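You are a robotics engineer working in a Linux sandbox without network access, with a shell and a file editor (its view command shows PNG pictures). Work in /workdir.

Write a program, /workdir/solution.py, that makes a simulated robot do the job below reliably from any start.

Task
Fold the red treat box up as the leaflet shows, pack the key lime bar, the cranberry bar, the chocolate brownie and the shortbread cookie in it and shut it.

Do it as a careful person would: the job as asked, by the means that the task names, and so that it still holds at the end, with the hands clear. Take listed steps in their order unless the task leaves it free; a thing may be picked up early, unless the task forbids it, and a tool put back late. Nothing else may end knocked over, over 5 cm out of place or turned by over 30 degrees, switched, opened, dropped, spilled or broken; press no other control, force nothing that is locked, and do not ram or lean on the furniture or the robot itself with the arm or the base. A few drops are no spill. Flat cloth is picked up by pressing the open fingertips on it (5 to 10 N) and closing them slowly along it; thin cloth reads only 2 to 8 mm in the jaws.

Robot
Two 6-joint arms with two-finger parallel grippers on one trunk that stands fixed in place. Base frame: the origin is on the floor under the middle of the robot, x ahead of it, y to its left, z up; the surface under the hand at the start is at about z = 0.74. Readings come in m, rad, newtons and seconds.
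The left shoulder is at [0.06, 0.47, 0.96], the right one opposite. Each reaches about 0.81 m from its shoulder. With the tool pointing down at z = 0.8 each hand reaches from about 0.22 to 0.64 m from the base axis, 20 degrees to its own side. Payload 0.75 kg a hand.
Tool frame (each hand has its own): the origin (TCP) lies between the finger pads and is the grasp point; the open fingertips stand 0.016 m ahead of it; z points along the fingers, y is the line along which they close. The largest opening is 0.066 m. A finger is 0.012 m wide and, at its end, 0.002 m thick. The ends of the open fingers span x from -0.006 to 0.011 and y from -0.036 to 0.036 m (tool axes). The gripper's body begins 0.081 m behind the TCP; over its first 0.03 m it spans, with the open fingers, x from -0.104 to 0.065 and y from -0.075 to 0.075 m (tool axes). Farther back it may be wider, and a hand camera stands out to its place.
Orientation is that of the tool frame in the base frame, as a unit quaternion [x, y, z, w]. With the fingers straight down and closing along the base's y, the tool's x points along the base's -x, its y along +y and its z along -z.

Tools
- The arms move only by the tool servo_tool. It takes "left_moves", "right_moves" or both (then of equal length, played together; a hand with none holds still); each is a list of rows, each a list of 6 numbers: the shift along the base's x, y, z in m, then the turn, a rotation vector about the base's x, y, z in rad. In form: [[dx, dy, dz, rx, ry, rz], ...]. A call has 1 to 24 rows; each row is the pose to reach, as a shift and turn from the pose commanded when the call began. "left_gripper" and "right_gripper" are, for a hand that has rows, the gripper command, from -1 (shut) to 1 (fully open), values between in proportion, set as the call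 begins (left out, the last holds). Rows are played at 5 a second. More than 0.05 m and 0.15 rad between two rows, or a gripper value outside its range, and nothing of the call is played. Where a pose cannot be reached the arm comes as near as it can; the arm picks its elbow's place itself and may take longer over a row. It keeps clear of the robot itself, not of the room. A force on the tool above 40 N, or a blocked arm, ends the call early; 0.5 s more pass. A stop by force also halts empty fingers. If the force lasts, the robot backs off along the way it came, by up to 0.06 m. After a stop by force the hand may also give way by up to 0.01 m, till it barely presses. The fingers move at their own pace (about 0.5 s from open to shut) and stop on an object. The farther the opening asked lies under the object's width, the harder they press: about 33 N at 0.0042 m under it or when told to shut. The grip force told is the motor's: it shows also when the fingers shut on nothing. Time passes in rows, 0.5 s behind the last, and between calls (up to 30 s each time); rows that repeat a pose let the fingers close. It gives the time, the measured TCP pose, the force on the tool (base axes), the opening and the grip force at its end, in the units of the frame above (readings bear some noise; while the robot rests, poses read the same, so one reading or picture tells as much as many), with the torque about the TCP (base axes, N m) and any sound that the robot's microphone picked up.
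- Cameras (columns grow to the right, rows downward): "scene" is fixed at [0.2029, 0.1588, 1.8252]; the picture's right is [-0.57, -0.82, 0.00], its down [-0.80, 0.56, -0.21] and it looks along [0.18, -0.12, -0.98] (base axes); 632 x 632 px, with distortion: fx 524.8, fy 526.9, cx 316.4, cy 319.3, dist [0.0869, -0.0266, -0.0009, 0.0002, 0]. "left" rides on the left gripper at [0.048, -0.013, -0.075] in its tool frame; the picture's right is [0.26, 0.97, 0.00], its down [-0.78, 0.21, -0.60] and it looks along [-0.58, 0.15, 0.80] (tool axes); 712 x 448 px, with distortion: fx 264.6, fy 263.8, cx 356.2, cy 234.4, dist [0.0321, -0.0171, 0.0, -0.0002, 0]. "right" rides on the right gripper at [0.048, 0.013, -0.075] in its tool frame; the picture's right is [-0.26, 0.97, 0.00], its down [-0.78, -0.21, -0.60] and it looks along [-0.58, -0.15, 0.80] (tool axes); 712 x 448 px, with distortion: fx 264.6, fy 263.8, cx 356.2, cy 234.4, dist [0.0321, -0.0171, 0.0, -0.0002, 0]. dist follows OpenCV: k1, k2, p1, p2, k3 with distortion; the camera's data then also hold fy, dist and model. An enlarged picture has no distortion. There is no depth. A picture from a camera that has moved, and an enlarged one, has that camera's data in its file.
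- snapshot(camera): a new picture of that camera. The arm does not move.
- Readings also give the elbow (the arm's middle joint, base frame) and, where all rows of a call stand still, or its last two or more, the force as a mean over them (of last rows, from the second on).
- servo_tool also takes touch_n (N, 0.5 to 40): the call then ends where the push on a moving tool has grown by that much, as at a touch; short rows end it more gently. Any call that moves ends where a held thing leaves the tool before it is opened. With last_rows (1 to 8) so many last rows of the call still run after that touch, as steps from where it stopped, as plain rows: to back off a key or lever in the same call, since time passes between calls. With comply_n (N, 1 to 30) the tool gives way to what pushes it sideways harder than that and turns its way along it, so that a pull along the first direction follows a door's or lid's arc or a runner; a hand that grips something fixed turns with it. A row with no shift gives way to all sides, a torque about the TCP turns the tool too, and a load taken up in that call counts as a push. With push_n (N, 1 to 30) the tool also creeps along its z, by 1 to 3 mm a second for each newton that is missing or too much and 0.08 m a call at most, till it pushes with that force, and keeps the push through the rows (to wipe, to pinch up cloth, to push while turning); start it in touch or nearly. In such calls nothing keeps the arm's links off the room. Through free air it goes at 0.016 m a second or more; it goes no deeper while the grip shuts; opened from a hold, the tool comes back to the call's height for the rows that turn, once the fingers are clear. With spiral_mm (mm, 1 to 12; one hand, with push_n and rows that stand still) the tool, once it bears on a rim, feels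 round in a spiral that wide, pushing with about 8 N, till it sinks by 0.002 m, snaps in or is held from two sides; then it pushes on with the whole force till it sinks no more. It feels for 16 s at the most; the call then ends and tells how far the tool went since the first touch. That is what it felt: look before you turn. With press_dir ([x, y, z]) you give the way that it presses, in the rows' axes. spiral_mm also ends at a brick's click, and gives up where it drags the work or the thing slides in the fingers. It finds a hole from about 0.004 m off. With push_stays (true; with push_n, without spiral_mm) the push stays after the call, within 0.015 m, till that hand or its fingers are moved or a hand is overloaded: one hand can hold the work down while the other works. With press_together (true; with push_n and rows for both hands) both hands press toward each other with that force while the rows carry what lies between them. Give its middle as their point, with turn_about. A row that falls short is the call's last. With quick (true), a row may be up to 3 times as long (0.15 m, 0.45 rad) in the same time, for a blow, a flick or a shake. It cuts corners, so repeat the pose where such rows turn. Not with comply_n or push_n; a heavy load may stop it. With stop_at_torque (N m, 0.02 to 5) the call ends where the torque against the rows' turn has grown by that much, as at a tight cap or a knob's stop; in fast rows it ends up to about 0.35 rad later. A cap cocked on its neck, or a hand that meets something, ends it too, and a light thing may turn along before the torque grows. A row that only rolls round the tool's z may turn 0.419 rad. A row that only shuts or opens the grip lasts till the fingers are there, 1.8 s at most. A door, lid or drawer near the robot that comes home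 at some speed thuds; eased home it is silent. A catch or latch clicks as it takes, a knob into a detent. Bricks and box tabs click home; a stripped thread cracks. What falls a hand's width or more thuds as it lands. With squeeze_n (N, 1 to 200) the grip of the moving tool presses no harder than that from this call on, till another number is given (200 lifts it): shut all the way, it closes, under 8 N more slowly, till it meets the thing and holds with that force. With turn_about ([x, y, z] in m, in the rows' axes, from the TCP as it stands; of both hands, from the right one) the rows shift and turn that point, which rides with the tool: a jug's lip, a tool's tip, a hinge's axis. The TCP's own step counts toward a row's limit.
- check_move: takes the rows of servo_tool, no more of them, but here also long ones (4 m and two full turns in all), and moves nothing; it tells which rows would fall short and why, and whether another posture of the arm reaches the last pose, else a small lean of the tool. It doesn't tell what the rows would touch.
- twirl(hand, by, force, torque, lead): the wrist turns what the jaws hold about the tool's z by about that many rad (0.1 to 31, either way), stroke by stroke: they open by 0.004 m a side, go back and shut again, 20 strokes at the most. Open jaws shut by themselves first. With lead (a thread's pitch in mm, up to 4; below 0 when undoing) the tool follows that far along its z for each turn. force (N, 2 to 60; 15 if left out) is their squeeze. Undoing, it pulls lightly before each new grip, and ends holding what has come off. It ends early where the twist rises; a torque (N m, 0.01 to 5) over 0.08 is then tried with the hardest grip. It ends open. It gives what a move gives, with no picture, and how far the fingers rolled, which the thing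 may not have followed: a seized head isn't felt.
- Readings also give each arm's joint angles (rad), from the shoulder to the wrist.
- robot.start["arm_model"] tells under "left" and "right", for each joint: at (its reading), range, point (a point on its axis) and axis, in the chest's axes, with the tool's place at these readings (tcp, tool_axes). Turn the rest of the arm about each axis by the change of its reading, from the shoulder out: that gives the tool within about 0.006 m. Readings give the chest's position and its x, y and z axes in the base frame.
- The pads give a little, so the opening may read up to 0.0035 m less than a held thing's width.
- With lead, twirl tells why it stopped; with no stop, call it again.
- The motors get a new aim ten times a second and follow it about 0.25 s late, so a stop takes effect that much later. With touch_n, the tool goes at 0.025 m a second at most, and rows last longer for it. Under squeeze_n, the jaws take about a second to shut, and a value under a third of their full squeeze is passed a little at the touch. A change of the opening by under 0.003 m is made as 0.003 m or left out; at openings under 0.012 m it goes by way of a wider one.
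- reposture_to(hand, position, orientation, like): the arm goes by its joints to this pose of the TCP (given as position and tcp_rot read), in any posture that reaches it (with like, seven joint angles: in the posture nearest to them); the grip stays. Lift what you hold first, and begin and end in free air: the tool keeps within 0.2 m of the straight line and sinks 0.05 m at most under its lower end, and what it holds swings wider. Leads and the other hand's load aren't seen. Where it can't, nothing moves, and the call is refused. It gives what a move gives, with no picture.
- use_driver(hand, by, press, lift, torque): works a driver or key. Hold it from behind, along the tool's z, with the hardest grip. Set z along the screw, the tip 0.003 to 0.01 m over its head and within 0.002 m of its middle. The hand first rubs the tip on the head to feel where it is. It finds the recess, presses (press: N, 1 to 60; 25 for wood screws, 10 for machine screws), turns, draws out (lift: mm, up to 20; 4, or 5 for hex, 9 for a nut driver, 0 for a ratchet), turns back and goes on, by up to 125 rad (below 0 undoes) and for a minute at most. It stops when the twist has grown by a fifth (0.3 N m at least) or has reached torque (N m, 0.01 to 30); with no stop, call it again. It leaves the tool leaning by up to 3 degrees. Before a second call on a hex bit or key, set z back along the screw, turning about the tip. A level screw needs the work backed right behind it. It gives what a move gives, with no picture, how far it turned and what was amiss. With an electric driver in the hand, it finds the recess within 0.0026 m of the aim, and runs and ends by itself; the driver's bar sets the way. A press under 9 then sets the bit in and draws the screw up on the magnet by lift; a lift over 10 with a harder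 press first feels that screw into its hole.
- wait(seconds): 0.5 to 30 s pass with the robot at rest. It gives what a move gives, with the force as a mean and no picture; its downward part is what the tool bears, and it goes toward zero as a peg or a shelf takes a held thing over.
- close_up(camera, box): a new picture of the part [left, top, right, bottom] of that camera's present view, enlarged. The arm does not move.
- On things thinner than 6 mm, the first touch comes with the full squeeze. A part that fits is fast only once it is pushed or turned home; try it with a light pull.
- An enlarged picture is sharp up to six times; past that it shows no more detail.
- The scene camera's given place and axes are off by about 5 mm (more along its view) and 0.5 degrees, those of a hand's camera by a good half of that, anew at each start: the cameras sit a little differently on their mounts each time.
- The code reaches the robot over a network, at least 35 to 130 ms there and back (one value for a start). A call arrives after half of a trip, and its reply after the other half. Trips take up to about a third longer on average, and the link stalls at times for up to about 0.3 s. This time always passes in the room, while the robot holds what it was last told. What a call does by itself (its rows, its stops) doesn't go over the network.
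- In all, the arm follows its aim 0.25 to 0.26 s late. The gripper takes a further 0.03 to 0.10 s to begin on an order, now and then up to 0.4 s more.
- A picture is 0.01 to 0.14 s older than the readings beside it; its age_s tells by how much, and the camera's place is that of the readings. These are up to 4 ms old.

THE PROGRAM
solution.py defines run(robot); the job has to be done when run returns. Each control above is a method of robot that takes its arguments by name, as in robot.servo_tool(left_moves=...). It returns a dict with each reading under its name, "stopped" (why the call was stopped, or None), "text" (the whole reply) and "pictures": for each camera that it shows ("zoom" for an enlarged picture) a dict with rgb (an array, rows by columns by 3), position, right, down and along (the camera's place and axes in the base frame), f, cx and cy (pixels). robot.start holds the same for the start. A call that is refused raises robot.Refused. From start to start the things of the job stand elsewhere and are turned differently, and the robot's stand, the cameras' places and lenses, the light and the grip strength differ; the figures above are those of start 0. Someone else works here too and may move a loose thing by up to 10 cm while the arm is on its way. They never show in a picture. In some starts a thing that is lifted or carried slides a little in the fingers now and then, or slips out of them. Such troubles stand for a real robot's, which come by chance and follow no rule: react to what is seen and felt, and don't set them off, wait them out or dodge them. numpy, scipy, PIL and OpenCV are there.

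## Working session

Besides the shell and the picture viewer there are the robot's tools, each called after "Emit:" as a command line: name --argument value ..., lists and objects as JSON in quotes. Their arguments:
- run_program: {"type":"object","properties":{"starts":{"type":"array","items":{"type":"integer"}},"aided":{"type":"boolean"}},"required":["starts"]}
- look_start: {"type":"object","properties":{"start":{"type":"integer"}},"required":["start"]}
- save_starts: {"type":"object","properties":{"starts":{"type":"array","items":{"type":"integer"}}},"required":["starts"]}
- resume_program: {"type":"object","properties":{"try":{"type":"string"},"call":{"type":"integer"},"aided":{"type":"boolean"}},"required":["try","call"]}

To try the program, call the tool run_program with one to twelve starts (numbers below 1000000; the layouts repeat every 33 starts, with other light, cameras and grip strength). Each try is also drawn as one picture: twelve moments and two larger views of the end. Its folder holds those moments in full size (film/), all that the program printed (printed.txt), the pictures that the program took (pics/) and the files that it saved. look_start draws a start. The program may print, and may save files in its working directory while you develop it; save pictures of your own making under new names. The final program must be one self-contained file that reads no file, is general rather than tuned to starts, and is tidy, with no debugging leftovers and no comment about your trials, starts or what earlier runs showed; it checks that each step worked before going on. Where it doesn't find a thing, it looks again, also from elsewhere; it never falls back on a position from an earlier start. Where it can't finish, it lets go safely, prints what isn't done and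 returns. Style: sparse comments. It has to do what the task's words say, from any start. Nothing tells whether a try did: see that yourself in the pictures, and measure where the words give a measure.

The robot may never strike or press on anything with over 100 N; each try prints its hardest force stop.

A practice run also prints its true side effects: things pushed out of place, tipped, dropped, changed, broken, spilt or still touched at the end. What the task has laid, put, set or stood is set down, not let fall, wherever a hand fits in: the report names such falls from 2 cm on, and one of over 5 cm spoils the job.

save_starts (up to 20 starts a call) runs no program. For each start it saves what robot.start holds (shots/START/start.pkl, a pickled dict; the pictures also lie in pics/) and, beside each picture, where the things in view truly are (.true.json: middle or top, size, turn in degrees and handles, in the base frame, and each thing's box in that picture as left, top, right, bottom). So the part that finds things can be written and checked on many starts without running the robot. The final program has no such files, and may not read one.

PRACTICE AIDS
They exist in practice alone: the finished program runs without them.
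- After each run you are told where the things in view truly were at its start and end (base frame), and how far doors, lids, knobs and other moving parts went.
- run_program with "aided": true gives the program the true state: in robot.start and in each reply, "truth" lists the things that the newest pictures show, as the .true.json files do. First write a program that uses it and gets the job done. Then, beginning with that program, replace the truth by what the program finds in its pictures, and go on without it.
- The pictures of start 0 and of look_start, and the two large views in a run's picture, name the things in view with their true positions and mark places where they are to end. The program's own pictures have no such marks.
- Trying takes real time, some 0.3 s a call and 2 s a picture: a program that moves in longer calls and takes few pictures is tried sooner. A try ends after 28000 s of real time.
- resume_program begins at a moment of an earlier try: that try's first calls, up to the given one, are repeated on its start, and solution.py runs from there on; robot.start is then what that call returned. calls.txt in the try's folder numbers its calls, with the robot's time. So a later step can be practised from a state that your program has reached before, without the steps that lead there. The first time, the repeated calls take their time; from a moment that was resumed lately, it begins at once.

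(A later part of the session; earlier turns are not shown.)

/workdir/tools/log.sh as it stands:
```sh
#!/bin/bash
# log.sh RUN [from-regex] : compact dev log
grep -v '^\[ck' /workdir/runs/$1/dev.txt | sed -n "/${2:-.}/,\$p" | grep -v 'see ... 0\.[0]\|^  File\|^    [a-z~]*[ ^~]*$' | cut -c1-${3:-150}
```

View /workdir/view/m.png

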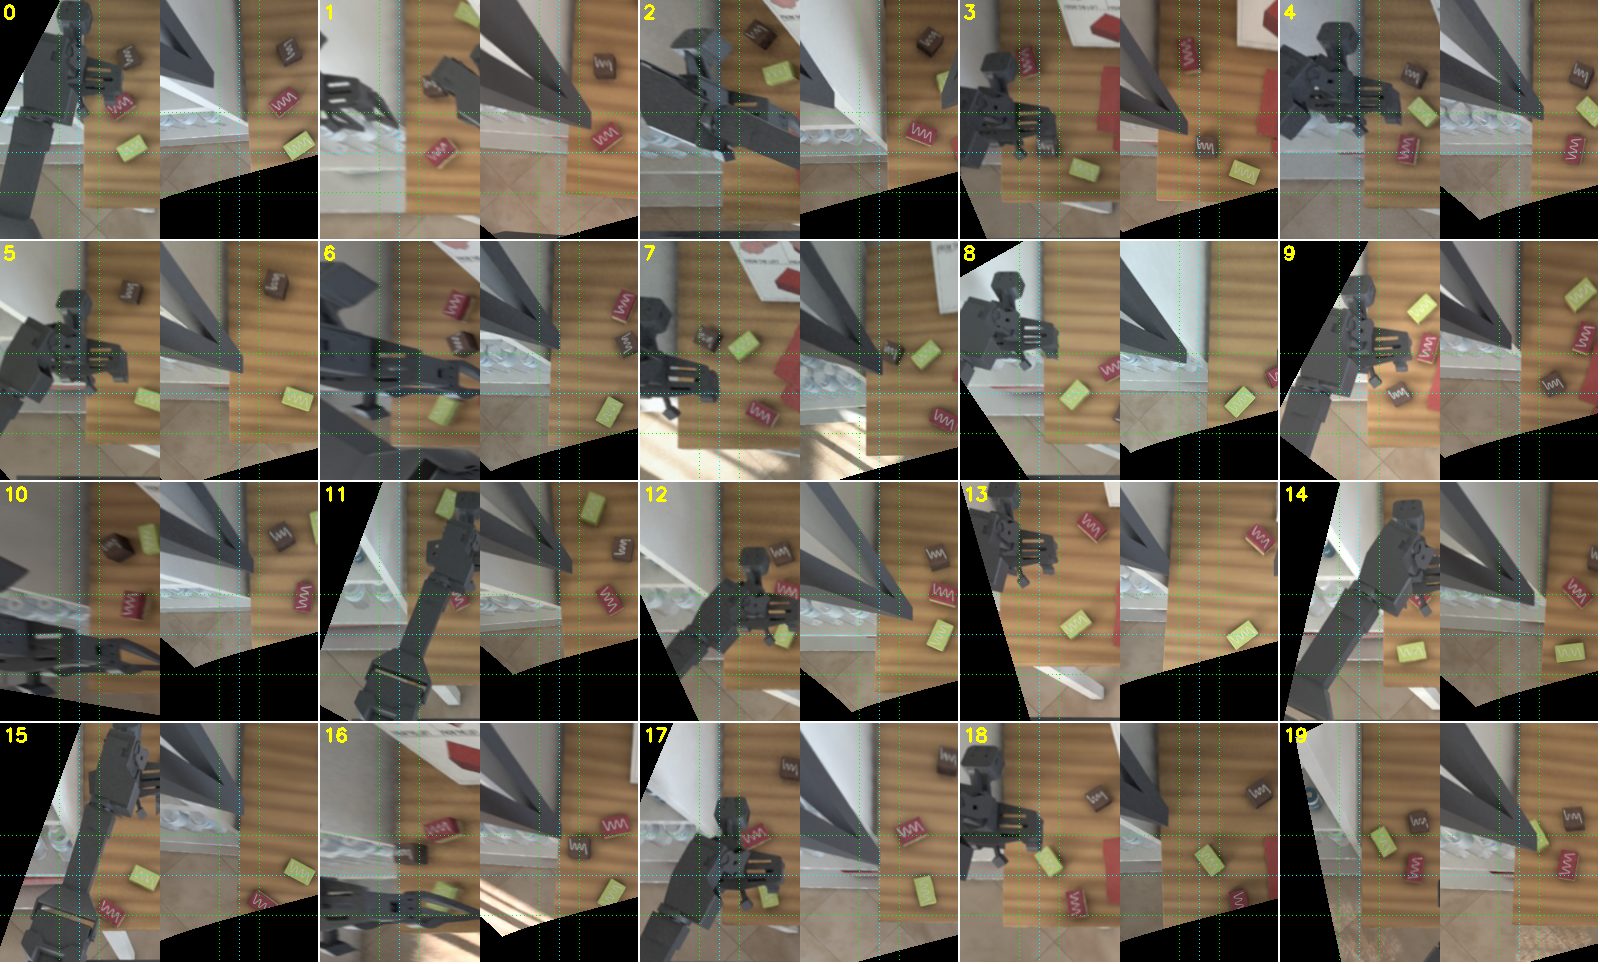

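```bash
cd /workdir
f(){ tools/log.sh $1 "FOLD THE EARS" 400 | sed -n "1,/$2/p" | grep -v 'square_si\|seam\|gauge' | sed 's/ l w/ w/; s/\[ *-*[0-9]*\. \([^]]*\)\] \[ *-*[0-9]*\. \([^]]*\)\] e/[\1][\2] e/; s/box(\([^)]*\))$//; s/  */ /g; s/\.\([] ]\)/\1/g' | cut -c1-150 | head -$3; }; echo 7; f 057_start7 "LOCK THE" 40; echo 8; f 057_start8 "click" 36
```

```text
7
c194 t312 FOLD THE EARS IN
 c217 t367 box(-1,-4,3.0) mm0.030 [91,87] fs=84 nfe=80 ffe=81 err(-0,-1,-0.7)
c217 t367 FOLD THE EARS IN
 c239 t418 box(-1,-3,2.9) mm0.028 [83,82] fs=80 nfe=80 ffe=81 err(-1,-1,-0.6)
c239 t418 STAND THE FRONT WALL UP
c239 t418 PRISE UP THE INNER
 prise inner True 46/12/21 46/12/22 46/12/29 46/15/29 43/14/28 43/13/28 37/13/10
 c255 t451 box(-3,3,3.4) mm0.028 [83,82] fs=80 nfe=80 ffe=80 inner=10 err(-0,-2,-0.1)
 c270 raise_fro w65.9 g0.1 [-120 33][-177 0] e [-0 -1 -1] F [ 8 -6 3] front=0.0 top=-0.2 inner=11.8 ns=90.3 fs=89.3 
 c272 raise_fro w65.9 g0.2 [-25 122][-82 88] e [1 1 1] F [ 6 -6 1] front=78.3 top=8.0 inner=22.0 ns=84.3 fs=83.7 
 c274 raise_fro w65.9 g0.1 [-29 101][-86 68] e [-0 -1 -1] F [ 6 -7 2] front=82.3 top=5.2 inner=18.2 ns=84.3 fs=83.7 
 c276 raise_fro w65.9 g0.1 [-5 91][-63 59] e [ 1 -5 -5] F [ 6 -8 9] front=91.6 top=40.0 inner=27.6 ns=83.9 fs=83.4 
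 c278 t488 stopped in row 5 (left hand): the force on the tool passed its limit at 40 N (the readings are from after the stop); the commanded pose is 
 !! stand the front wall up: stopped in row 5 (left hand): the force on the tool passed its limit at 40 N (the readings are from after the stop); the 
 c284 t494 box(-7,2,2.3) mm0.167 [86,88] fs=84 nfe=82 ffe=82 front=49 top=28 inner=14 err(2,-1,0.0)
c284 t494 LOCK THE FRONT WALL'S TABS
8
c228 t374 FOLD THE EARS IN
 c249 t422 box(-5,-7,1.7) mm0.046 [88,88] nfe=84 ffe=81 err(2,1,0.2)
c249 t422 FOLD THE EARS IN
 c271 t473 box(-4,-6,1.9) mm0.040 [84,86] nfe=84 ffe=81 err(2,1,-0.0)
c271 t473 STAND THE FRONT WALL UP
c271 t473 PRISE UP THE INNER
 prise inner True 48/10/18 48/11/17 48/11/28 48/14/29 43/13/30 43/13/30 31/11/10
 c287 t506 box(-9,6,4.0) mm0.040 [84,90] nfe=84 ffe=81 inner=9 err(2,2,-0.1)
 c302 raise_fro w65.9 g0.2 [-124 34][-181 1] e [-3 -4 0] F [ 6 -10 6] front=0.1 top=-1.4 inner=8.5 ns=87.5 fs=87.7 
 c304 raise_fro w65.9 g0.1 [-21 122][-78 89] e [4 5 1] F [ 6 -6 2] front=-0.0 top=1.0 inner=nan ns=87.5 fs=87.7 
 c308 raise_fro w65.9 g0.1 [-25 101][-82 68] e [ 2 3 -0] F [ 7 -5 0] front=-0.0 top=1.0 inner=13.1 ns=87.5 fs=87.7 
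 c310 raise_fro w65.9 g0.0 [-1 85][-59 53] e [ 6 -1 -11] F [ 6 -5 2] front=-0.0 top=1.0 inner=nan ns=87.5 fs=87.7 
 c313 raise_fro w65.9 g0.1 [-1 55][-59 24] e [ 7 -9 -16] F [-2 1 3] front=-0.0 top=1.0 inner=13.1 ns=87.5 fs=87.7 
 c315 raise_fro w65.9 g0.0 [-3 54][-61 23] e [ 7 -11 -17] F [-0 0 1] front=-0.0 top=1.0 inner=13.1 ns=87.5 fs=87.7 
 c317 raise_fro w65.9 g0.2 [-58 101][-115 68] e [-1 -1 -0] F [-7 6 -3] front=-0.0 top=1.0 inner=13.1 ns=87.5 fs=87.7 
 c319 raise_fro w65.9 g0.0 [-59 141][-116 108] e [-2 -1 0] F [ 0 1 -4] front=-0.0 top=1.0 inner=nan ns=87.5 fs=87.7 
 c327 t560 box(-11,3,4.5) mm0.090 [93,93] nfe=84 ffe=81 inner=13 err(3,1,0.4)
c327 t560 SLIDE THE BOX INTO PLACE
 c340 t578 box(-2,-0,2.1) mm0.066 [93,93] nfe=84 ffe=81 inner=13 err(3,2,-0.1)
c340 t578 PRISE UP THE INNER
 prise inner True 47/11/21 46/10/19 46/10/27 46/14/27 43/14/28 43/13/30 38/13/8
 c356 t612 box(-1,-0,2.4) mm0.061 [93,93] nfe=84 ffe=82 inner=22 err(2,2,-0.4)
 c371 raise_fro w65.9 g0.1 [-115 36][-172 2] e [-0 4 2] F [ 7 -4 3] front=0.2 top=0.5 inner=22.0 ns=87.5 fs=87.7 
 c373 raise_fro w65.9 g0.1 [-24 121][-81 88] e [-1 2 1] F [ 6 -8 2] front=73.9 top=7.1 inner=33.2 ns=85.5 fs=84.1 
 c375 raise_fro w65.9 g0.1 [-28 106][-85 72] e [-1 -0 4] F [ 6 -7 4] front=73.7 top=8.7 inner=37.0 ns=85.3 fs=83.9 
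 c377 raise_fro w65.4 g0.2 [-0 93][-57 61] e [-0 0 -3] F [ 4 -6 6] front=90.6 top=14.9 inner=55.6 ns=85.3 fs=83.9 
 c379 raise_fro w64.8 g0.1 [ 2 66][-54 35] e [-1 -5 -5] F [-2 2 11] front=89.6 top=12.2 inner=116.9 ns=85.3 fs=84.0 
 c381 raise_fro w64.6 g0.1 [ 2 66][-54 34] e [-1 -5 -5] F [-2 2 11] front=89.6 top=11.9 inner=117.0 ns=85.3 fs=84.0 
 c383 raise_fro w65.9 g0.1 [-56 101][-113 67] e [ 0 1 -1] F [-8 5 -4] front=50.5 top=1.5 inner=68.1 ns=85.3 fs=84.0 
 c385 raise_fro w65.9 g0.1 [-58 141][-115 108] e [-3 -2 0] F [ 0 -0 -5] front=50.5 top=1.5 inner=68.1 ns=85.3 fs=84.0 
 c392 t667 box(-2,-3,2.8) mm0.045 [91,89] nfe=84 ffe=82 front=50 inner=68 err(3,1,0.1)
c392 t667 LOCK THE FRONT WALL'S TABS
 c397 roll_fron w65.9 g0.0 [-46 24][-112 18] e [ 0 -2 -0] F [ 2 2 10] front=90.2 top=14.0 inner=117.0 ns=84.4 fs=83.7 
 c399 roll_fron w39.0 g0.3 [-45 23][-84 20] e [ 0 -1 -1] F [ 5 -6 4] front=89.6 top=12.6 inner=117.9 ns=84.5 fs=84.2 
 c401 t682 stopped in row 2 (left hand): the held thing left the tool; the commanded pose is now the measured one
 c401 roll_fron w33.0 g0.7 [-50 21][-83 18] e [0 0 0] F [-1 0 0] front=89.7 top=17.4 inner=120.6 ns=85.2 fs=85.1 
```

```bash
cd /workdir && f(){ tools/log.sh $1 "STAND THE FRONT" 400 | sed -n "1,/$2/p" | grep -v 'square_si\|seam\|gauge\|PRISE\|prise\|STAND\|LOCK' | sed 's/ l w/ w/; s/\[ *-*[0-9]*\. \([^]]*\)\] \[ *-*[0-9]*\. \([^]]*\)\] e/[\1][\2] e/; s/box(\([^)]*\))$//; s/  */ /g; s/\.\([] ]\)/\1/g; s/_fron*//; s/ F \[[^]]*\]//; s/front=/f/; s/top=/t/; s/inner=/i/' | cut -c1-120 | head -$3; }; for s in 10 16 9; do echo $s; f 057_start$s "click" 34; done; grep -h "seam" runs/057_start*/dev.txt | awk '{printf "%s%s/%s ", $2,$3,$4}'; echo; grep -h -A0 "nfe=" runs/057_start*/dev.txt | head -0
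```

```text
10
 c201 t357 box(-3,1,3.8) mm0.026 [82,84] fs=81 nfe=82 ffe=81 i10 err(-1,-0,-0.4)
 c216 raise w66.0 g0.4 [-119 34][-176 1] e [-0 0 0] f0.0 t-0.5 i11.8 ns=89.6 fs=88.6 
 c218 raise w66.0 g0.1 [-23 122][-80 89] e [-0 3 2] f76.7 t8.6 i23.8 ns=85.8 fs=84.2 
 c220 raise w66.0 g0.1 [-27 102][-85 69] e [-1 0 0] f81.2 t5.5 i18.8 ns=85.8 fs=84.2 
 c222 raise w66.0 g0.2 [-3 91][-60 58] e [ 1 -3 -5] f90.8 t40.8 i29.2 ns=85.7 fs=84.2 
 c224 raise w65.2 g0.0 [ 2 67][-54 35] e [-0 -5 -5] f90.6 t96.3 i33.1 ns=90.3 fs=90.3 
 c226 raise w65.0 g0.1 [ 2 67][-54 35] e [-0 -5 -5] f90.5 t97.8 i31.4 ns=90.4 fs=90.4 
 c228 raise w65.9 g0.1 [-57 101][-114 68] e [ 1 -0 -0] f51.3 t56.0 i18.4 ns=89.3 fs=88.2 
 c230 raise w65.9 g0.1 [-58 141][-115 108] e [-2 -0 0] f51.3 t56.0 i18.4 ns=89.3 fs=88.2 
 c237 t410 box(-4,1,4.1) mm0.040 [93,91] fs=88 nfe=87 ffe=86 f51 t56 i18 err(0,-1,0.3)
 c242 roll w66.0 g0.5 [-50 19][-116 14] e [ 1 -6 -5] f88.2 t96.8 i42.9 ns=90.0 fs=90.0 
 c244 roll w38.6 g3.8 [-45 21][-84 18] e [ 1 -1 -3] f87.6 t92.3 i41.8 ns=90.0 fs=89.9 
 c246 roll w33.8 g0.1 [-51 16][-84 14] e [ 1 -1 -2] f90.1 t96.7 i45.8 ns=90.0 fs=90.0 
 c248 roll w26.5 g1.4 [-57 13][-83 11] e [ 1 0 -1] f90.0 t97.5 i55.0 ns=90.0 fs=90.0 
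 c250 roll w18.6 g25.5 [-64 14][-83 12] e [ 1 5 -0] f88.6 t87.1 i76.2 ns=90.0 fs=90.0 
 c252 roll w18.2 g23.7 [-65 15][-83 13] e [1 5 0] f88.6 t85.5 i78.6 ns=90.0 fs=90.0 
 c263 t447 click, click 
16
 c219 t378 box(-11,1,1.6) mm0.021 [82,85] ns=79 nfe=85 ffe=82 i8 err(-0,0,0.3)
 c234 raise w66.0 g0.1 [-123 33][-180 0] e [-3 -4 -1] f0.1 t-0.7 i9.2 ns=90.5 fs=89.8 
 c236 raise w66.0 g0.1 [-24 122][-81 89] e [-1 2 1] f80.2 t8.0 i19.1 ns=87.9 fs=85.6 
 c238 raise w66.0 g0.0 [-29 101][-86 68] e [ 0 -1 0] f84.0 t5.0 i14.9 ns=87.9 fs=85.6 
 c240 raise w66.0 g0.1 [-5 91][-63 58] e [ 0 -5 -5] f90.6 t46.5 i23.9 ns=87.9 fs=85.6 
 c242 raise w65.3 g0.1 [ 1 67][-56 35] e [-1 -6 -5] f90.6 t98.3 i30.1 ns=90.2 fs=90.2 
 c244 raise w65.1 g0.0 [ 1 67][-56 35] e [-1 -6 -5] f90.6 t98.4 i29.8 ns=90.2 fs=90.2 
 c246 raise w66.0 g0.1 [-56 100][-113 67] e [ 1 1 -1] f51.5 t56.6 i14.6 ns=90.0 fs=89.4 
 c248 raise w66.0 g0.0 [-56 140][-113 107] e [-0 0 -0] f51.5 t56.6 i14.6 ns=90.0 fs=89.4 
 c255 t431 box(-12,0,2.0) mm0.028 [95,93] fs=89 nfe=87 ffe=87 f51 t56 i14 err(-0,0,-0.2)
 c260 roll w66.0 g0.1 [-49 20][-114 15] e [ 1 -5 -3] f89.2 t97.8 i38.1 ns=90.0 fs=90.0 
 c262 roll w37.6 g2.9 [-47 20][-85 17] e [ 1 -2 -4] f89.0 t95.0 i39.8 ns=90.0 fs=89.9 
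 c264 roll w33.0 g0.6 [-51 15][-84 12] e [ 0 -1 -4] f90.3 t97.2 i46.4 ns=90.0 fs=90.0 
 c266 t448 stopped in row 1 (left hand): the held thing left the tool; the commanded pose is now the measured one
 c266 roll w25.6 g2.7 [-59 12][-84 10] e [0 0 0] f90.3 t97.7 i57.4 ns=90.0 fs=90.0 
 c268 roll w15.5 g28.9 [-67 21][-82 20] e [-3 4 7] f88.8 t77.3 i91.6 ns=89.9 fs=89.9 
 c270 roll w15.0 g27.4 [-67 22][-82 20] e [-3 4 8] f88.9 t76.2 i93.4 ns=89.9 fs=89.9 
 c280 t468 click, click 
9
 c231 t419 box(-9,0,-1.8) mm0.018 [83,84] ns=80 nfe=86 ffe=83 i8 err(-0,-1,0.1)
 c246 raise w65.8 g1.9 [-121 34][-178 1] e [-2 -1 0] f1.8 t1.9 i12.6 ns=90.0 fs=89.8 
 c248 raise w65.8 g0.4 [-25 121][-81 88] e [-1 1 1] f82.4 t7.4 i18.7 ns=88.6 fs=85.9 
 c250 raise w65.8 g0.8 [-28 101][-85 68] e [-1 0 0] f86.6 t5.1 i15.4 ns=88.6 fs=85.9 
 c252 raise w65.8 g0.5 [-7 90][-64 58] e [-1 -7 -6] f90.7 t48.7 i24.7 ns=88.6 fs=85.9 
 c254 raise w65.0 g0.0 [ 0 65][-56 33] e [-1 -7 -6] f90.6 t98.2 i30.2 ns=90.3 fs=90.5 
 c256 raise w64.7 g0.0 [ 1 64][-56 33] e [-1 -6 -7] f90.5 t98.3 i29.9 ns=90.3 fs=90.5 
 c258 raise w65.5 g0.0 [-58 101][-114 68] e [ 1 -1 -0] f51.6 t56.6 i14.7 ns=89.9 fs=89.4 
 c260 raise w65.5 g0.0 [-58 142][-115 109] e [-2 -0 1] f51.6 t56.6 i14.7 ns=89.9 fs=89.4 
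 c267 t474 box(-8,-2,-0.8) mm0.026 [95,93] ns=90 nfe=87 ffe=87 f51 t57 i15 err(-0,-1,0.2)
 c272 roll w65.8 g0.7 [-49 20][-114 15] e [ 1 -5 -4] f88.1 t97.4 i37.8 ns=90.1 fs=90.1 
 c274 roll w38.2 g2.4 [-49 21][-87 18] e [ 1 -4 -3] f88.2 t95.5 i37.6 ns=90.1 fs=90.1 
 c276 roll w31.5 g2.4 [-55 17][-86 14] e [ 0 -4 -2] f90.5 t97.6 i46.1 ns=90.0 fs=90.0 
 c278 t492 stopped in row 1 (left hand): the held thing left the tool; the commanded pose is now the measured one
 c278 roll w25.0 g3.1 [-61 13][-86 11] e [0 0 0] f90.4 t97.7 i57.3 ns=90.0 fs=90.0 
 c280 roll w15.1 g32.7 [-69 22][-84 21] e [-4 2 8] f88.8 t77.2 i91.8 ns=90.0 fs=90.0 
 c282 roll w14.3 g30.7 [-69 23][-84 21] e [-4 2 9] f88.9 t75.5 i94.7 ns=90.0 fs=90.0 
 SABOTAGE
 c292 t506 box(-15,6,-2.6) mm0.026 [94,93] ns=90 nfe=87 ffe=87 f52 t57 i52 err(-0,-2,-0.0)
c292 t506 SLIDE THE BOX INTO PLACE
 c305 t524 box(-2,-4,-1.2) mm0.026 [94,94] ns=90 nfe=87 ffe=87 f50 t57 i52 err(-1,-0,0.6)
 c311 roll w45.0 g1.6 [-40 22][-85 18] e [-4 -2 1] f89.5 t66.9 i60.5 ns=89.4 fs=88.7 
 c313 roll w39.5 g0.9 [-49 21][-89 18] e [ 0 -5 -3] f85.8 t72.1 i65.9 ns=89.3 fs=88.8 
 c315 roll w31.5 g0.9 [-55 16][-86 13] e [ 1 -4 -3] f87.0 t76.1 i71.9 ns=89.3 fs=89.1 
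 c317 roll w24.4 g1.2 [-61 12][-85 10] e [-0 -3 -2] f88.1 t81.0 i77.6 ns=89.3 fs=89.1 
 c319 roll w8.6 g31.7 [-76 11][-85 10] e [ 0 -2 -3] f89.9 t70.4 i109.8 ns=89.3 fs=89.1 
 c321 roll w8.6 g31.5 [-76 11][-85 10] e [ 1 -2 -3] f89.9 t70.4 i109.7 ns=89.3 fs=89.1 
 c324 t548 click, click 
ffe58/0.22 nfe58/0.21 ffe84/2.08 nfe86/1.96 fbe126/0.03 nbe122/0.07 fbe90/2.57 nbe94/2.04 ffe56/0.18 nfe56/0.15 ffe82/2.16 nfe86/1.83 fbe76/0.05 nbe96/0.00 fbe88/2.59 nbe88/2.61 ffe64/0.25 nfe56/0.20 ffe82/2.09 nfe80/1.99 fbe72/0.03 nbe108/0.02 fbe88/2.84 nbe92/2.44 ffe60/0.24 nfe60/0.24 ffe76/1.68 nfe78/1.69 fbe86/0.08 nbe62/0.18 fbe90/3.05 nbe96/2.55 ffe56/0.25 nfe62/0.14 ffe84/2.24 nfe88/1.80 fbe128/0.28 nbe86/0.03 fbe88/2.58 nbe88/2.72 
```

```bash
cd /workdir; ls; wc -l lib/*.py; cat mk
```

```text
__pycache__
exp
lib
mk
old
pics
runs
shots
solution.py
start0
tools
view
  327 lib/a_core.py
  326 lib/b_see.py
  101 lib/b_treat.py
  188 lib/c_bench.py
  317 lib/d_fold.py
  128 lib/dev.py
  223 lib/e_pack.py
  167 lib/f_job.py
   24 lib/k0.py
 1801 total
#!/bin/bash
# ./mk            final build;  ./mk exp/X.py   build with dev hooks
F="lib/a_core.py lib/b_see.py lib/b_treat.py lib/c_bench.py lib/d_fold.py lib/e_pack.py lib/f_job.py"
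if [ $# = 0 ]; then cat $F > solution.py; else cat $F lib/dev.py "$@" > solution.py; fi
python3 -m pyflakes solution.py 2>/dev/null | head; python3 -m py_compile solution.py
```

```bash
cd /workdir; cat lib/a_core.py
```

```text
"""Folds the red treat box, packs the four treats in it and shuts it."""
from collections import namedtuple
from functools import cached_property
from itertools import product

import cv2
import numpy as np
from scipy.optimize import least_squares
from scipy.spatial.transform import Rotation

UP = np.array([0.0, 0.0, 1.0])
HANDS = ("left", "right")


class Trouble(Exception):
    """A step cannot be done."""


class Slip(Trouble):
    """What the fingers held has left them."""


class Refusal(Trouble):
    """The robot would not make a move."""


def sin(degrees):
    return np.sin(np.radians(degrees))


def cos(degrees):
    return np.cos(np.radians(degrees))


def unit(v):
    v = np.asarray(v, float)
    return v / np.linalg.norm(v)


def cross(a, b):
    return np.array([a[1] * b[2] - a[2] * b[1], a[2] * b[0] - a[0] * b[2], a[0] * b[1] - a[1] * b[0]])


def rot(v):
    return cv2.Rodrigues(np.asarray(v, float))[0]


def rotvec(R):
    w = np.array([R[2, 1] - R[1, 2], R[0, 2] - R[2, 0], R[1, 0] - R[0, 1]]) / 2
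    sine, cosine = np.linalg.norm(w), (np.trace(R) - 1) / 2
    if cosine < -0.9:
        return Rotation.from_matrix(R).as_rotvec()
    return w * (np.arctan2(sine, cosine) / sine if sine > 1e-9 else 1.0)


def orthonormal(M):
    U, _, V = np.linalg.svd(M)
    return U @ V


def frame(z, y):
    """Tool axes with the fingers along z, closing as nearly along y as can be."""
    z = unit(z)
    y = unit(np.asarray(y, float) - z * np.dot(y, z))
    return np.column_stack([cross(y, z), y, z])


# ---------------------------------------------------------------- arms

TIP = np.array([0.004, 0.0, 0.0165])
JOINTS = [0, 1, 3, 4, 5, 6]
# Joint servos: stiffness, sag under the arm's weight, and the dead band of their friction.
STIFFNESS = np.array([120.0, 265.0, 227.0, 40.0, 120.0, 10.4])
SAG = np.array([[0, 3.46, -2.65, -0.9, -2.3, 0], [0, 2.2, 4.22, 6.2, 13.4, 0]]) / 1000
BAND = np.array([[5.8, 3.35, 10.7, 5.2, 3.3, 7.4], [0, 1.48, -0.4, 4.0, -1.5, 0]]) / 1000


class Pose:
    """Place of the fingertips' middle, the tool's axes, and the force to press with."""

    def __init__(self, p, R, force=(0, 0, 0)):
        self.p, self.R, self.force = np.array(p, float), R, np.array(force, float)

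    def shifted(self, by):
        return Pose(self.p + by, self.R, self.force)

    def pressing(self, force):
        return Pose(self.p, self.R, force)

    def toward(self, other, part):
        return Pose(self.p + (other.p - self.p) * part, rot(rotvec(other.R @ self.R.T) * part) @ self.R,
                    self.force + (other.force - self.force) * part)


class Arm:
    """Kinematics of one arm. True angles are the motors' readings plus `offsets`."""

    UPPER, CRANK, FORE, TOOL = 0.30586, 0.19611, 0.3, 0.1997

    def __init__(self, name, start):
        model = start["arm_model"][name]
        self.name = name
        self.range = np.array(model["range"])[JOINTS]
        self.shoulder = np.array(model["point"][1]) + np.round(start["chest position"], 3)
        self.sense = np.sign(model["axis"][0][2])
        self.offsets, self.shift = np.zeros(6), np.zeros(3)
        self.side, self.force = np.zeros(6), np.zeros(3)
        self.update(start)
        self.aim, self.command = self.read, self.measured
        camera, (p, R) = start["pictures"][name], self.chain(self.read)[:2]
        self.given_mount = (R.T @ (camera["position"] - p),
                            R.T @ orthonormal(np.column_stack([camera[k] for k in ("right", "down", "along")])))
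        self.mount_error = np.zeros(6)

    def chain(self, q):
        """TCP place and axes, and each joint's axis and a point on it."""
        waist = rot(UP * self.sense * q[0])
        fore = waist @ rot([0, q[1] + q[2], 0])
        rolled = fore @ rot(UP * self.sense * q[3])
        R = rolled @ rot([0, q[4], 0]) @ rot(UP * self.sense * q[5])
        elbow = self.shoulder + waist @ [np.sin(q[1] + self.CRANK), 0, np.cos(q[1] + self.CRANK)] * self.UPPER
        wrist = elbow + fore[:, 2] * self.FORE
        axes = np.array([UP * self.sense, waist[:, 1], waist[:, 1], fore[:, 2] * self.sense, rolled[:, 1],
                         R[:, 2] * self.sense])
        return wrist + R[:, 2] * self.TOOL, R, axes, np.array([self.shoulder] * 2 + [elbow] + [wrist] * 3)

    def pose(self, read):
        """True pose of the fingertips at these motor angles."""
        p, R = self.chain(read + self.offsets)[:2]
        return Pose(p + self.shift + R @ TIP, R)

    def camera(self, read):
        """True place and axes of the hand's camera at these motor angles."""
        p, R = self.chain(read + self.offsets)[:2]
        return (p + self.shift + R @ (self.given_mount[0] + self.mount_error[:3]),
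                R @ rot(self.mount_error[3:]) @ self.given_mount[1])

    def calibrate(self, sightings):
        """Fits the arm's errors to sightings: motor angles, camera place, axes and their covariance."""
        prior = np.repeat([0.05, 0.015, 0.0035, 0.005], [6, 3, 3, 3])
        noise = np.diag(np.repeat([0.0005, 0.003], 3) ** 2)
        whiten = [np.linalg.inv(np.linalg.cholesky(s[3] + noise)) for s in sightings]

        def misfits(x):
            self.offsets, self.shift, self.mount_error = x[:6], x[6:9], x[9:]
            rows = []
            for (read, p, R, _), W in zip(sightings, whiten):
                place, axes = self.camera(read)
                rows.append(W @ np.r_[place - p, rotvec(axes @ R.T)])
            return np.r_[np.ravel(rows), x / prior]

        x = least_squares(misfits, np.r_[self.offsets, self.shift, self.mount_error], x_scale=prior).x
        x = least_squares(misfits, x, x_scale=prior, loss="cauchy", f_scale=2).x
        return np.linalg.norm(misfits(x)[:-15].reshape(-1, 6), axis=1)

    def solve(self, pose, near=None):
        """Motor angles for a true pose, next to `near` or with the forearm least twisted; None if out of reach."""
        wrist = pose.p - pose.R @ (TIP + UP * self.TOOL) - self.shift - self.shoulder
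        cosine = (wrist @ wrist - self.UPPER ** 2 - self.FORE ** 2) / (2 * self.UPPER * self.FORE)
        if abs(cosine) > 0.995:
            return None
        bend, heading = np.arccos(cosine), np.arctan2(wrist[1], wrist[0])
        upper = np.arctan2(np.hypot(*wrist[:2]), wrist[2]) - np.arctan2(
            self.FORE * np.sin(bend), self.UPPER + self.FORE * cosine)
        M = rot([0, -upper - bend, 0]) @ rot(-UP * heading) @ pose.R
        options = [np.array([heading * self.sense, upper - self.CRANK, bend + self.CRANK,
                             np.arctan2(s * M[1, 2], s * M[0, 2]) * self.sense, s * np.arccos(min(M[2, 2], 1.0)),
                             np.arctan2(s * M[2, 1], -s * M[2, 0]) * self.sense]) - self.offsets for s in (1, -1)]
        options = [q for q in options if np.all(q > self.range[:, 0] + 0.05) and np.all(q < self.range[:, 1] - 0.05)
                   and (near is None or abs(q - near).max() < 0.9)]
        return min(options, key=lambda q: abs(q[3]) + 0.3 * abs(q[5]), default=None)

    def goal(self):
        return self.pose(self.aim).pressing(self.force)

    def actual(self):
        return self.pose(self.read)

    def weight(self, q):
        """Torque of the arm's own weight on each joint."""
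        p, R, axes, points = self.chain(q)
        masses = ((1, (points[1] + points[2]) / 2, 0.8), (2, (points[2] + points[4]) / 2, 0.75),
                  (5, p - R @ [0.01, 0, 0.11], 0.8))
        torque = np.zeros(6)
        for last, centre, mass in masses:
            torque[:last + 1] += (np.cross(axes, centre - points) @ UP)[:last + 1] * -9.81 * mass
        return torque

    def lead(self, q, side, force):
        """The TCP pose to command so that the soft joints come to rest at q, pressing with force."""
        weight = self.weight(q)
        p, R, axes, points = self.chain(q)
        load = np.cross(axes, p + R @ TIP - points) @ force
        aim = q - SAG[0] - SAG[1] * weight + side * (BAND[0] + BAND[1] * abs(weight)) + load / STIFFNESS
        return self.chain(np.clip(aim, self.range[:, 0] + 0.005, self.range[:, 1] - 0.005))[:2]

    def head_for(self, q, force):
        self.side = np.clip(self.side + (q - self.aim) / 0.002, -1, 1)
        self.aim, self.force, self.command = q, force, self.lead(q, self.side, force)
        return self.command

    def update(self, reply):
        self.opening = reply[self.name + "_gripper_width"]
        self.felt = np.array(reply[self.name + "_force"])
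        self.measured = (np.array(reply[self.name + "_position"]),
                         Rotation.from_quat(reply[self.name + "_tcp_rot"]).as_matrix())
        coarse = np.array(reply[self.name + "_joint angles"])[JOINTS]
        # The position reads finer than the angles do.
        p, _, axes, points = self.chain(coarse)
        self.read = coarse + np.linalg.pinv(np.cross(axes, p - points).T, 1e-3) @ (self.measured[0] - p)


class Body:
    """Moves both arms along true poses, making up for sag and friction."""

    def __init__(self, robot):
        self.robot = robot
        self.arms = {hand: Arm(hand, robot.start) for hand in HANDS}
        self.reply, self.clicks = robot.start, 0

    def __getitem__(self, hand):
        return self.arms[hand]

    def take(self, reply):
        self.reply = reply
        self.clicks += str(reply.get("heard")).count("click")
        for arm in self.arms.values():
            arm.update(reply)
        if reply["stopped"]:
            for arm in self.arms.values():
                arm.aim, arm.command, arm.force = arm.read, arm.measured, np.zeros(3)
            raise (Slip if "left the tool" in reply["stopped"] else Trouble)(reply["stopped"])

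    def call(self, control, **arguments):
        try:
            self.take(getattr(self.robot, control)(**arguments))
        except self.robot.Refused as refusal:
            raise Refusal(refusal) from None

    def anchor(self, hand, q):
        """Goes to q by the joints, after which the commanded pose is known exactly."""
        arm = self[hand]
        side = np.where(abs(q - arm.read) > 0.02, np.sign(q - arm.read), arm.side)
        p, R = arm.lead(q, side, np.zeros(3))
        self.call("reposture_to", hand=hand, position=p.tolist(), like=np.insert(q, 2, 0).tolist(),
                  orientation=Rotation.from_matrix(R).as_quat().tolist())
        arm.aim, arm.command, arm.side, arm.force = q, (p, R), side, np.zeros(3)

    def travel(self, hand, q):
        """Goes to q through free air, by way of higher postures where the straight way dips or is refused."""
        arm = self[hand]
        for rise in (0, 0.1, 0.2, 0.3, 0.45):
            higher = np.eye(6)[1] * -rise
            way = [arm.read, arm.read + higher, q + higher, q] if rise else [arm.read, q]
            heights = [arm.pose(a + (b - a) * part).p[2] for a, b in zip(way, way[1:]) for part in np.linspace(0, 1, 9)]
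            if min(heights) > min(heights[0], heights[-1]) - 0.008:
                try:
                    for goal in way[1:]:
                        self.anchor(hand, goal)
                    return
                except Refusal:
                    pass
        raise Trouble(f"the {hand} arm finds no way")

    def trace(self, hand, legs, start=None):
        """Rows (angles, force) for straight legs, each a Pose or (Pose, metres a row)."""
        arm = self[hand]
        q, force = (arm.aim, arm.force) if start is None else start
        here, rows = arm.pose(q).pressing(force), []
        for leg in legs:
            to, step = leg if isinstance(leg, tuple) else (leg, 0.035)
            count = max(1, int(np.ceil(max(np.linalg.norm(to.p - here.p) / step,
                                           np.linalg.norm(rotvec(to.R @ here.R.T)) / min(0.12, step * 15),
                                           np.linalg.norm(to.force - here.force) / 6) - 0.01)))
            for i in range(1, count + 1):
                pose = here.toward(to, i / count)
                q = arm.solve(pose, q)
                if q is None:
                    raise Trouble(f"the {hand} hand cannot reach {np.round(pose.p, 3)}")
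                rows.append((q, pose.force))
            here = to
        return rows

    def open(self, hand, opening):
        if abs(self[hand].opening - opening) > 0.002:
            self.play({}, {hand: opening}, squeeze_n=200)

    def grip(self, hand, opening, force, rows=5):
        self.play({hand: [(self[hand].aim, self[hand].force)] * rows}, {hand: opening}, slips=True, squeeze_n=force)

    def move(self, grip=None, **legs):
        self.play({hand: self.trace(hand, way) for hand, way in legs.items()}, grip)

    def play(self, rows, grip=None, slips=False, **options):
        """Plays rows of one or both arms; the shorter list waits at its end."""
        rows = dict(rows)
        for hand in grip or {}:
            options[hand + "_gripper"] = float(np.clip(grip[hand] / 0.033 - 1, -1, 1))
            rows.setdefault(hand, [(self[hand].aim, self[hand].force)])
        commands, origins = [], {hand: self[hand].command for hand in rows}
        for i in range(max(len(way) for way in rows.values())):
            ends = {hand: (self[hand].command, self[hand].head_for(*way[min(i, len(way) - 1)]))
                    for hand, way in rows.items()}
            count = 1 + int(max(max(np.linalg.norm(b[0] - a[0]) / 0.049, np.linalg.norm(rotvec(b[1] @ a[1].T)) / 0.145)
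                                for a, b in ends.values()))
            commands += [{hand: (a[0] + (b[0] - a[0]) * part, rot(rotvec(b[1] @ a[1].T) * part) @ a[1])
                          for hand, (a, b) in ends.items()} for part in np.arange(1, count + 1) / count]
        for first in range(0, len(commands), 24):
            batch = commands[first:first + 24]
            moves = {hand + "_moves": [np.r_[row[hand][0] - p, rotvec(row[hand][1] @ R.T)].tolist() for row in batch]
                     for hand, (p, R) in origins.items()}
            origins = batch[-1]
            try:
                self.call("servo_tool", **moves, **options)
            except Slip:
                if not slips:
                    raise
                break
            options = {}

    def wait(self, seconds):
        self.call("wait", seconds=seconds)

    def look(self, camera, box=None):
        if box is None:
            return self.robot.snapshot(camera=camera)["pictures"][camera]
        return self.robot.close_up(camera=camera, box=[int(v) for v in box])["pictures"]["zoom"]
```

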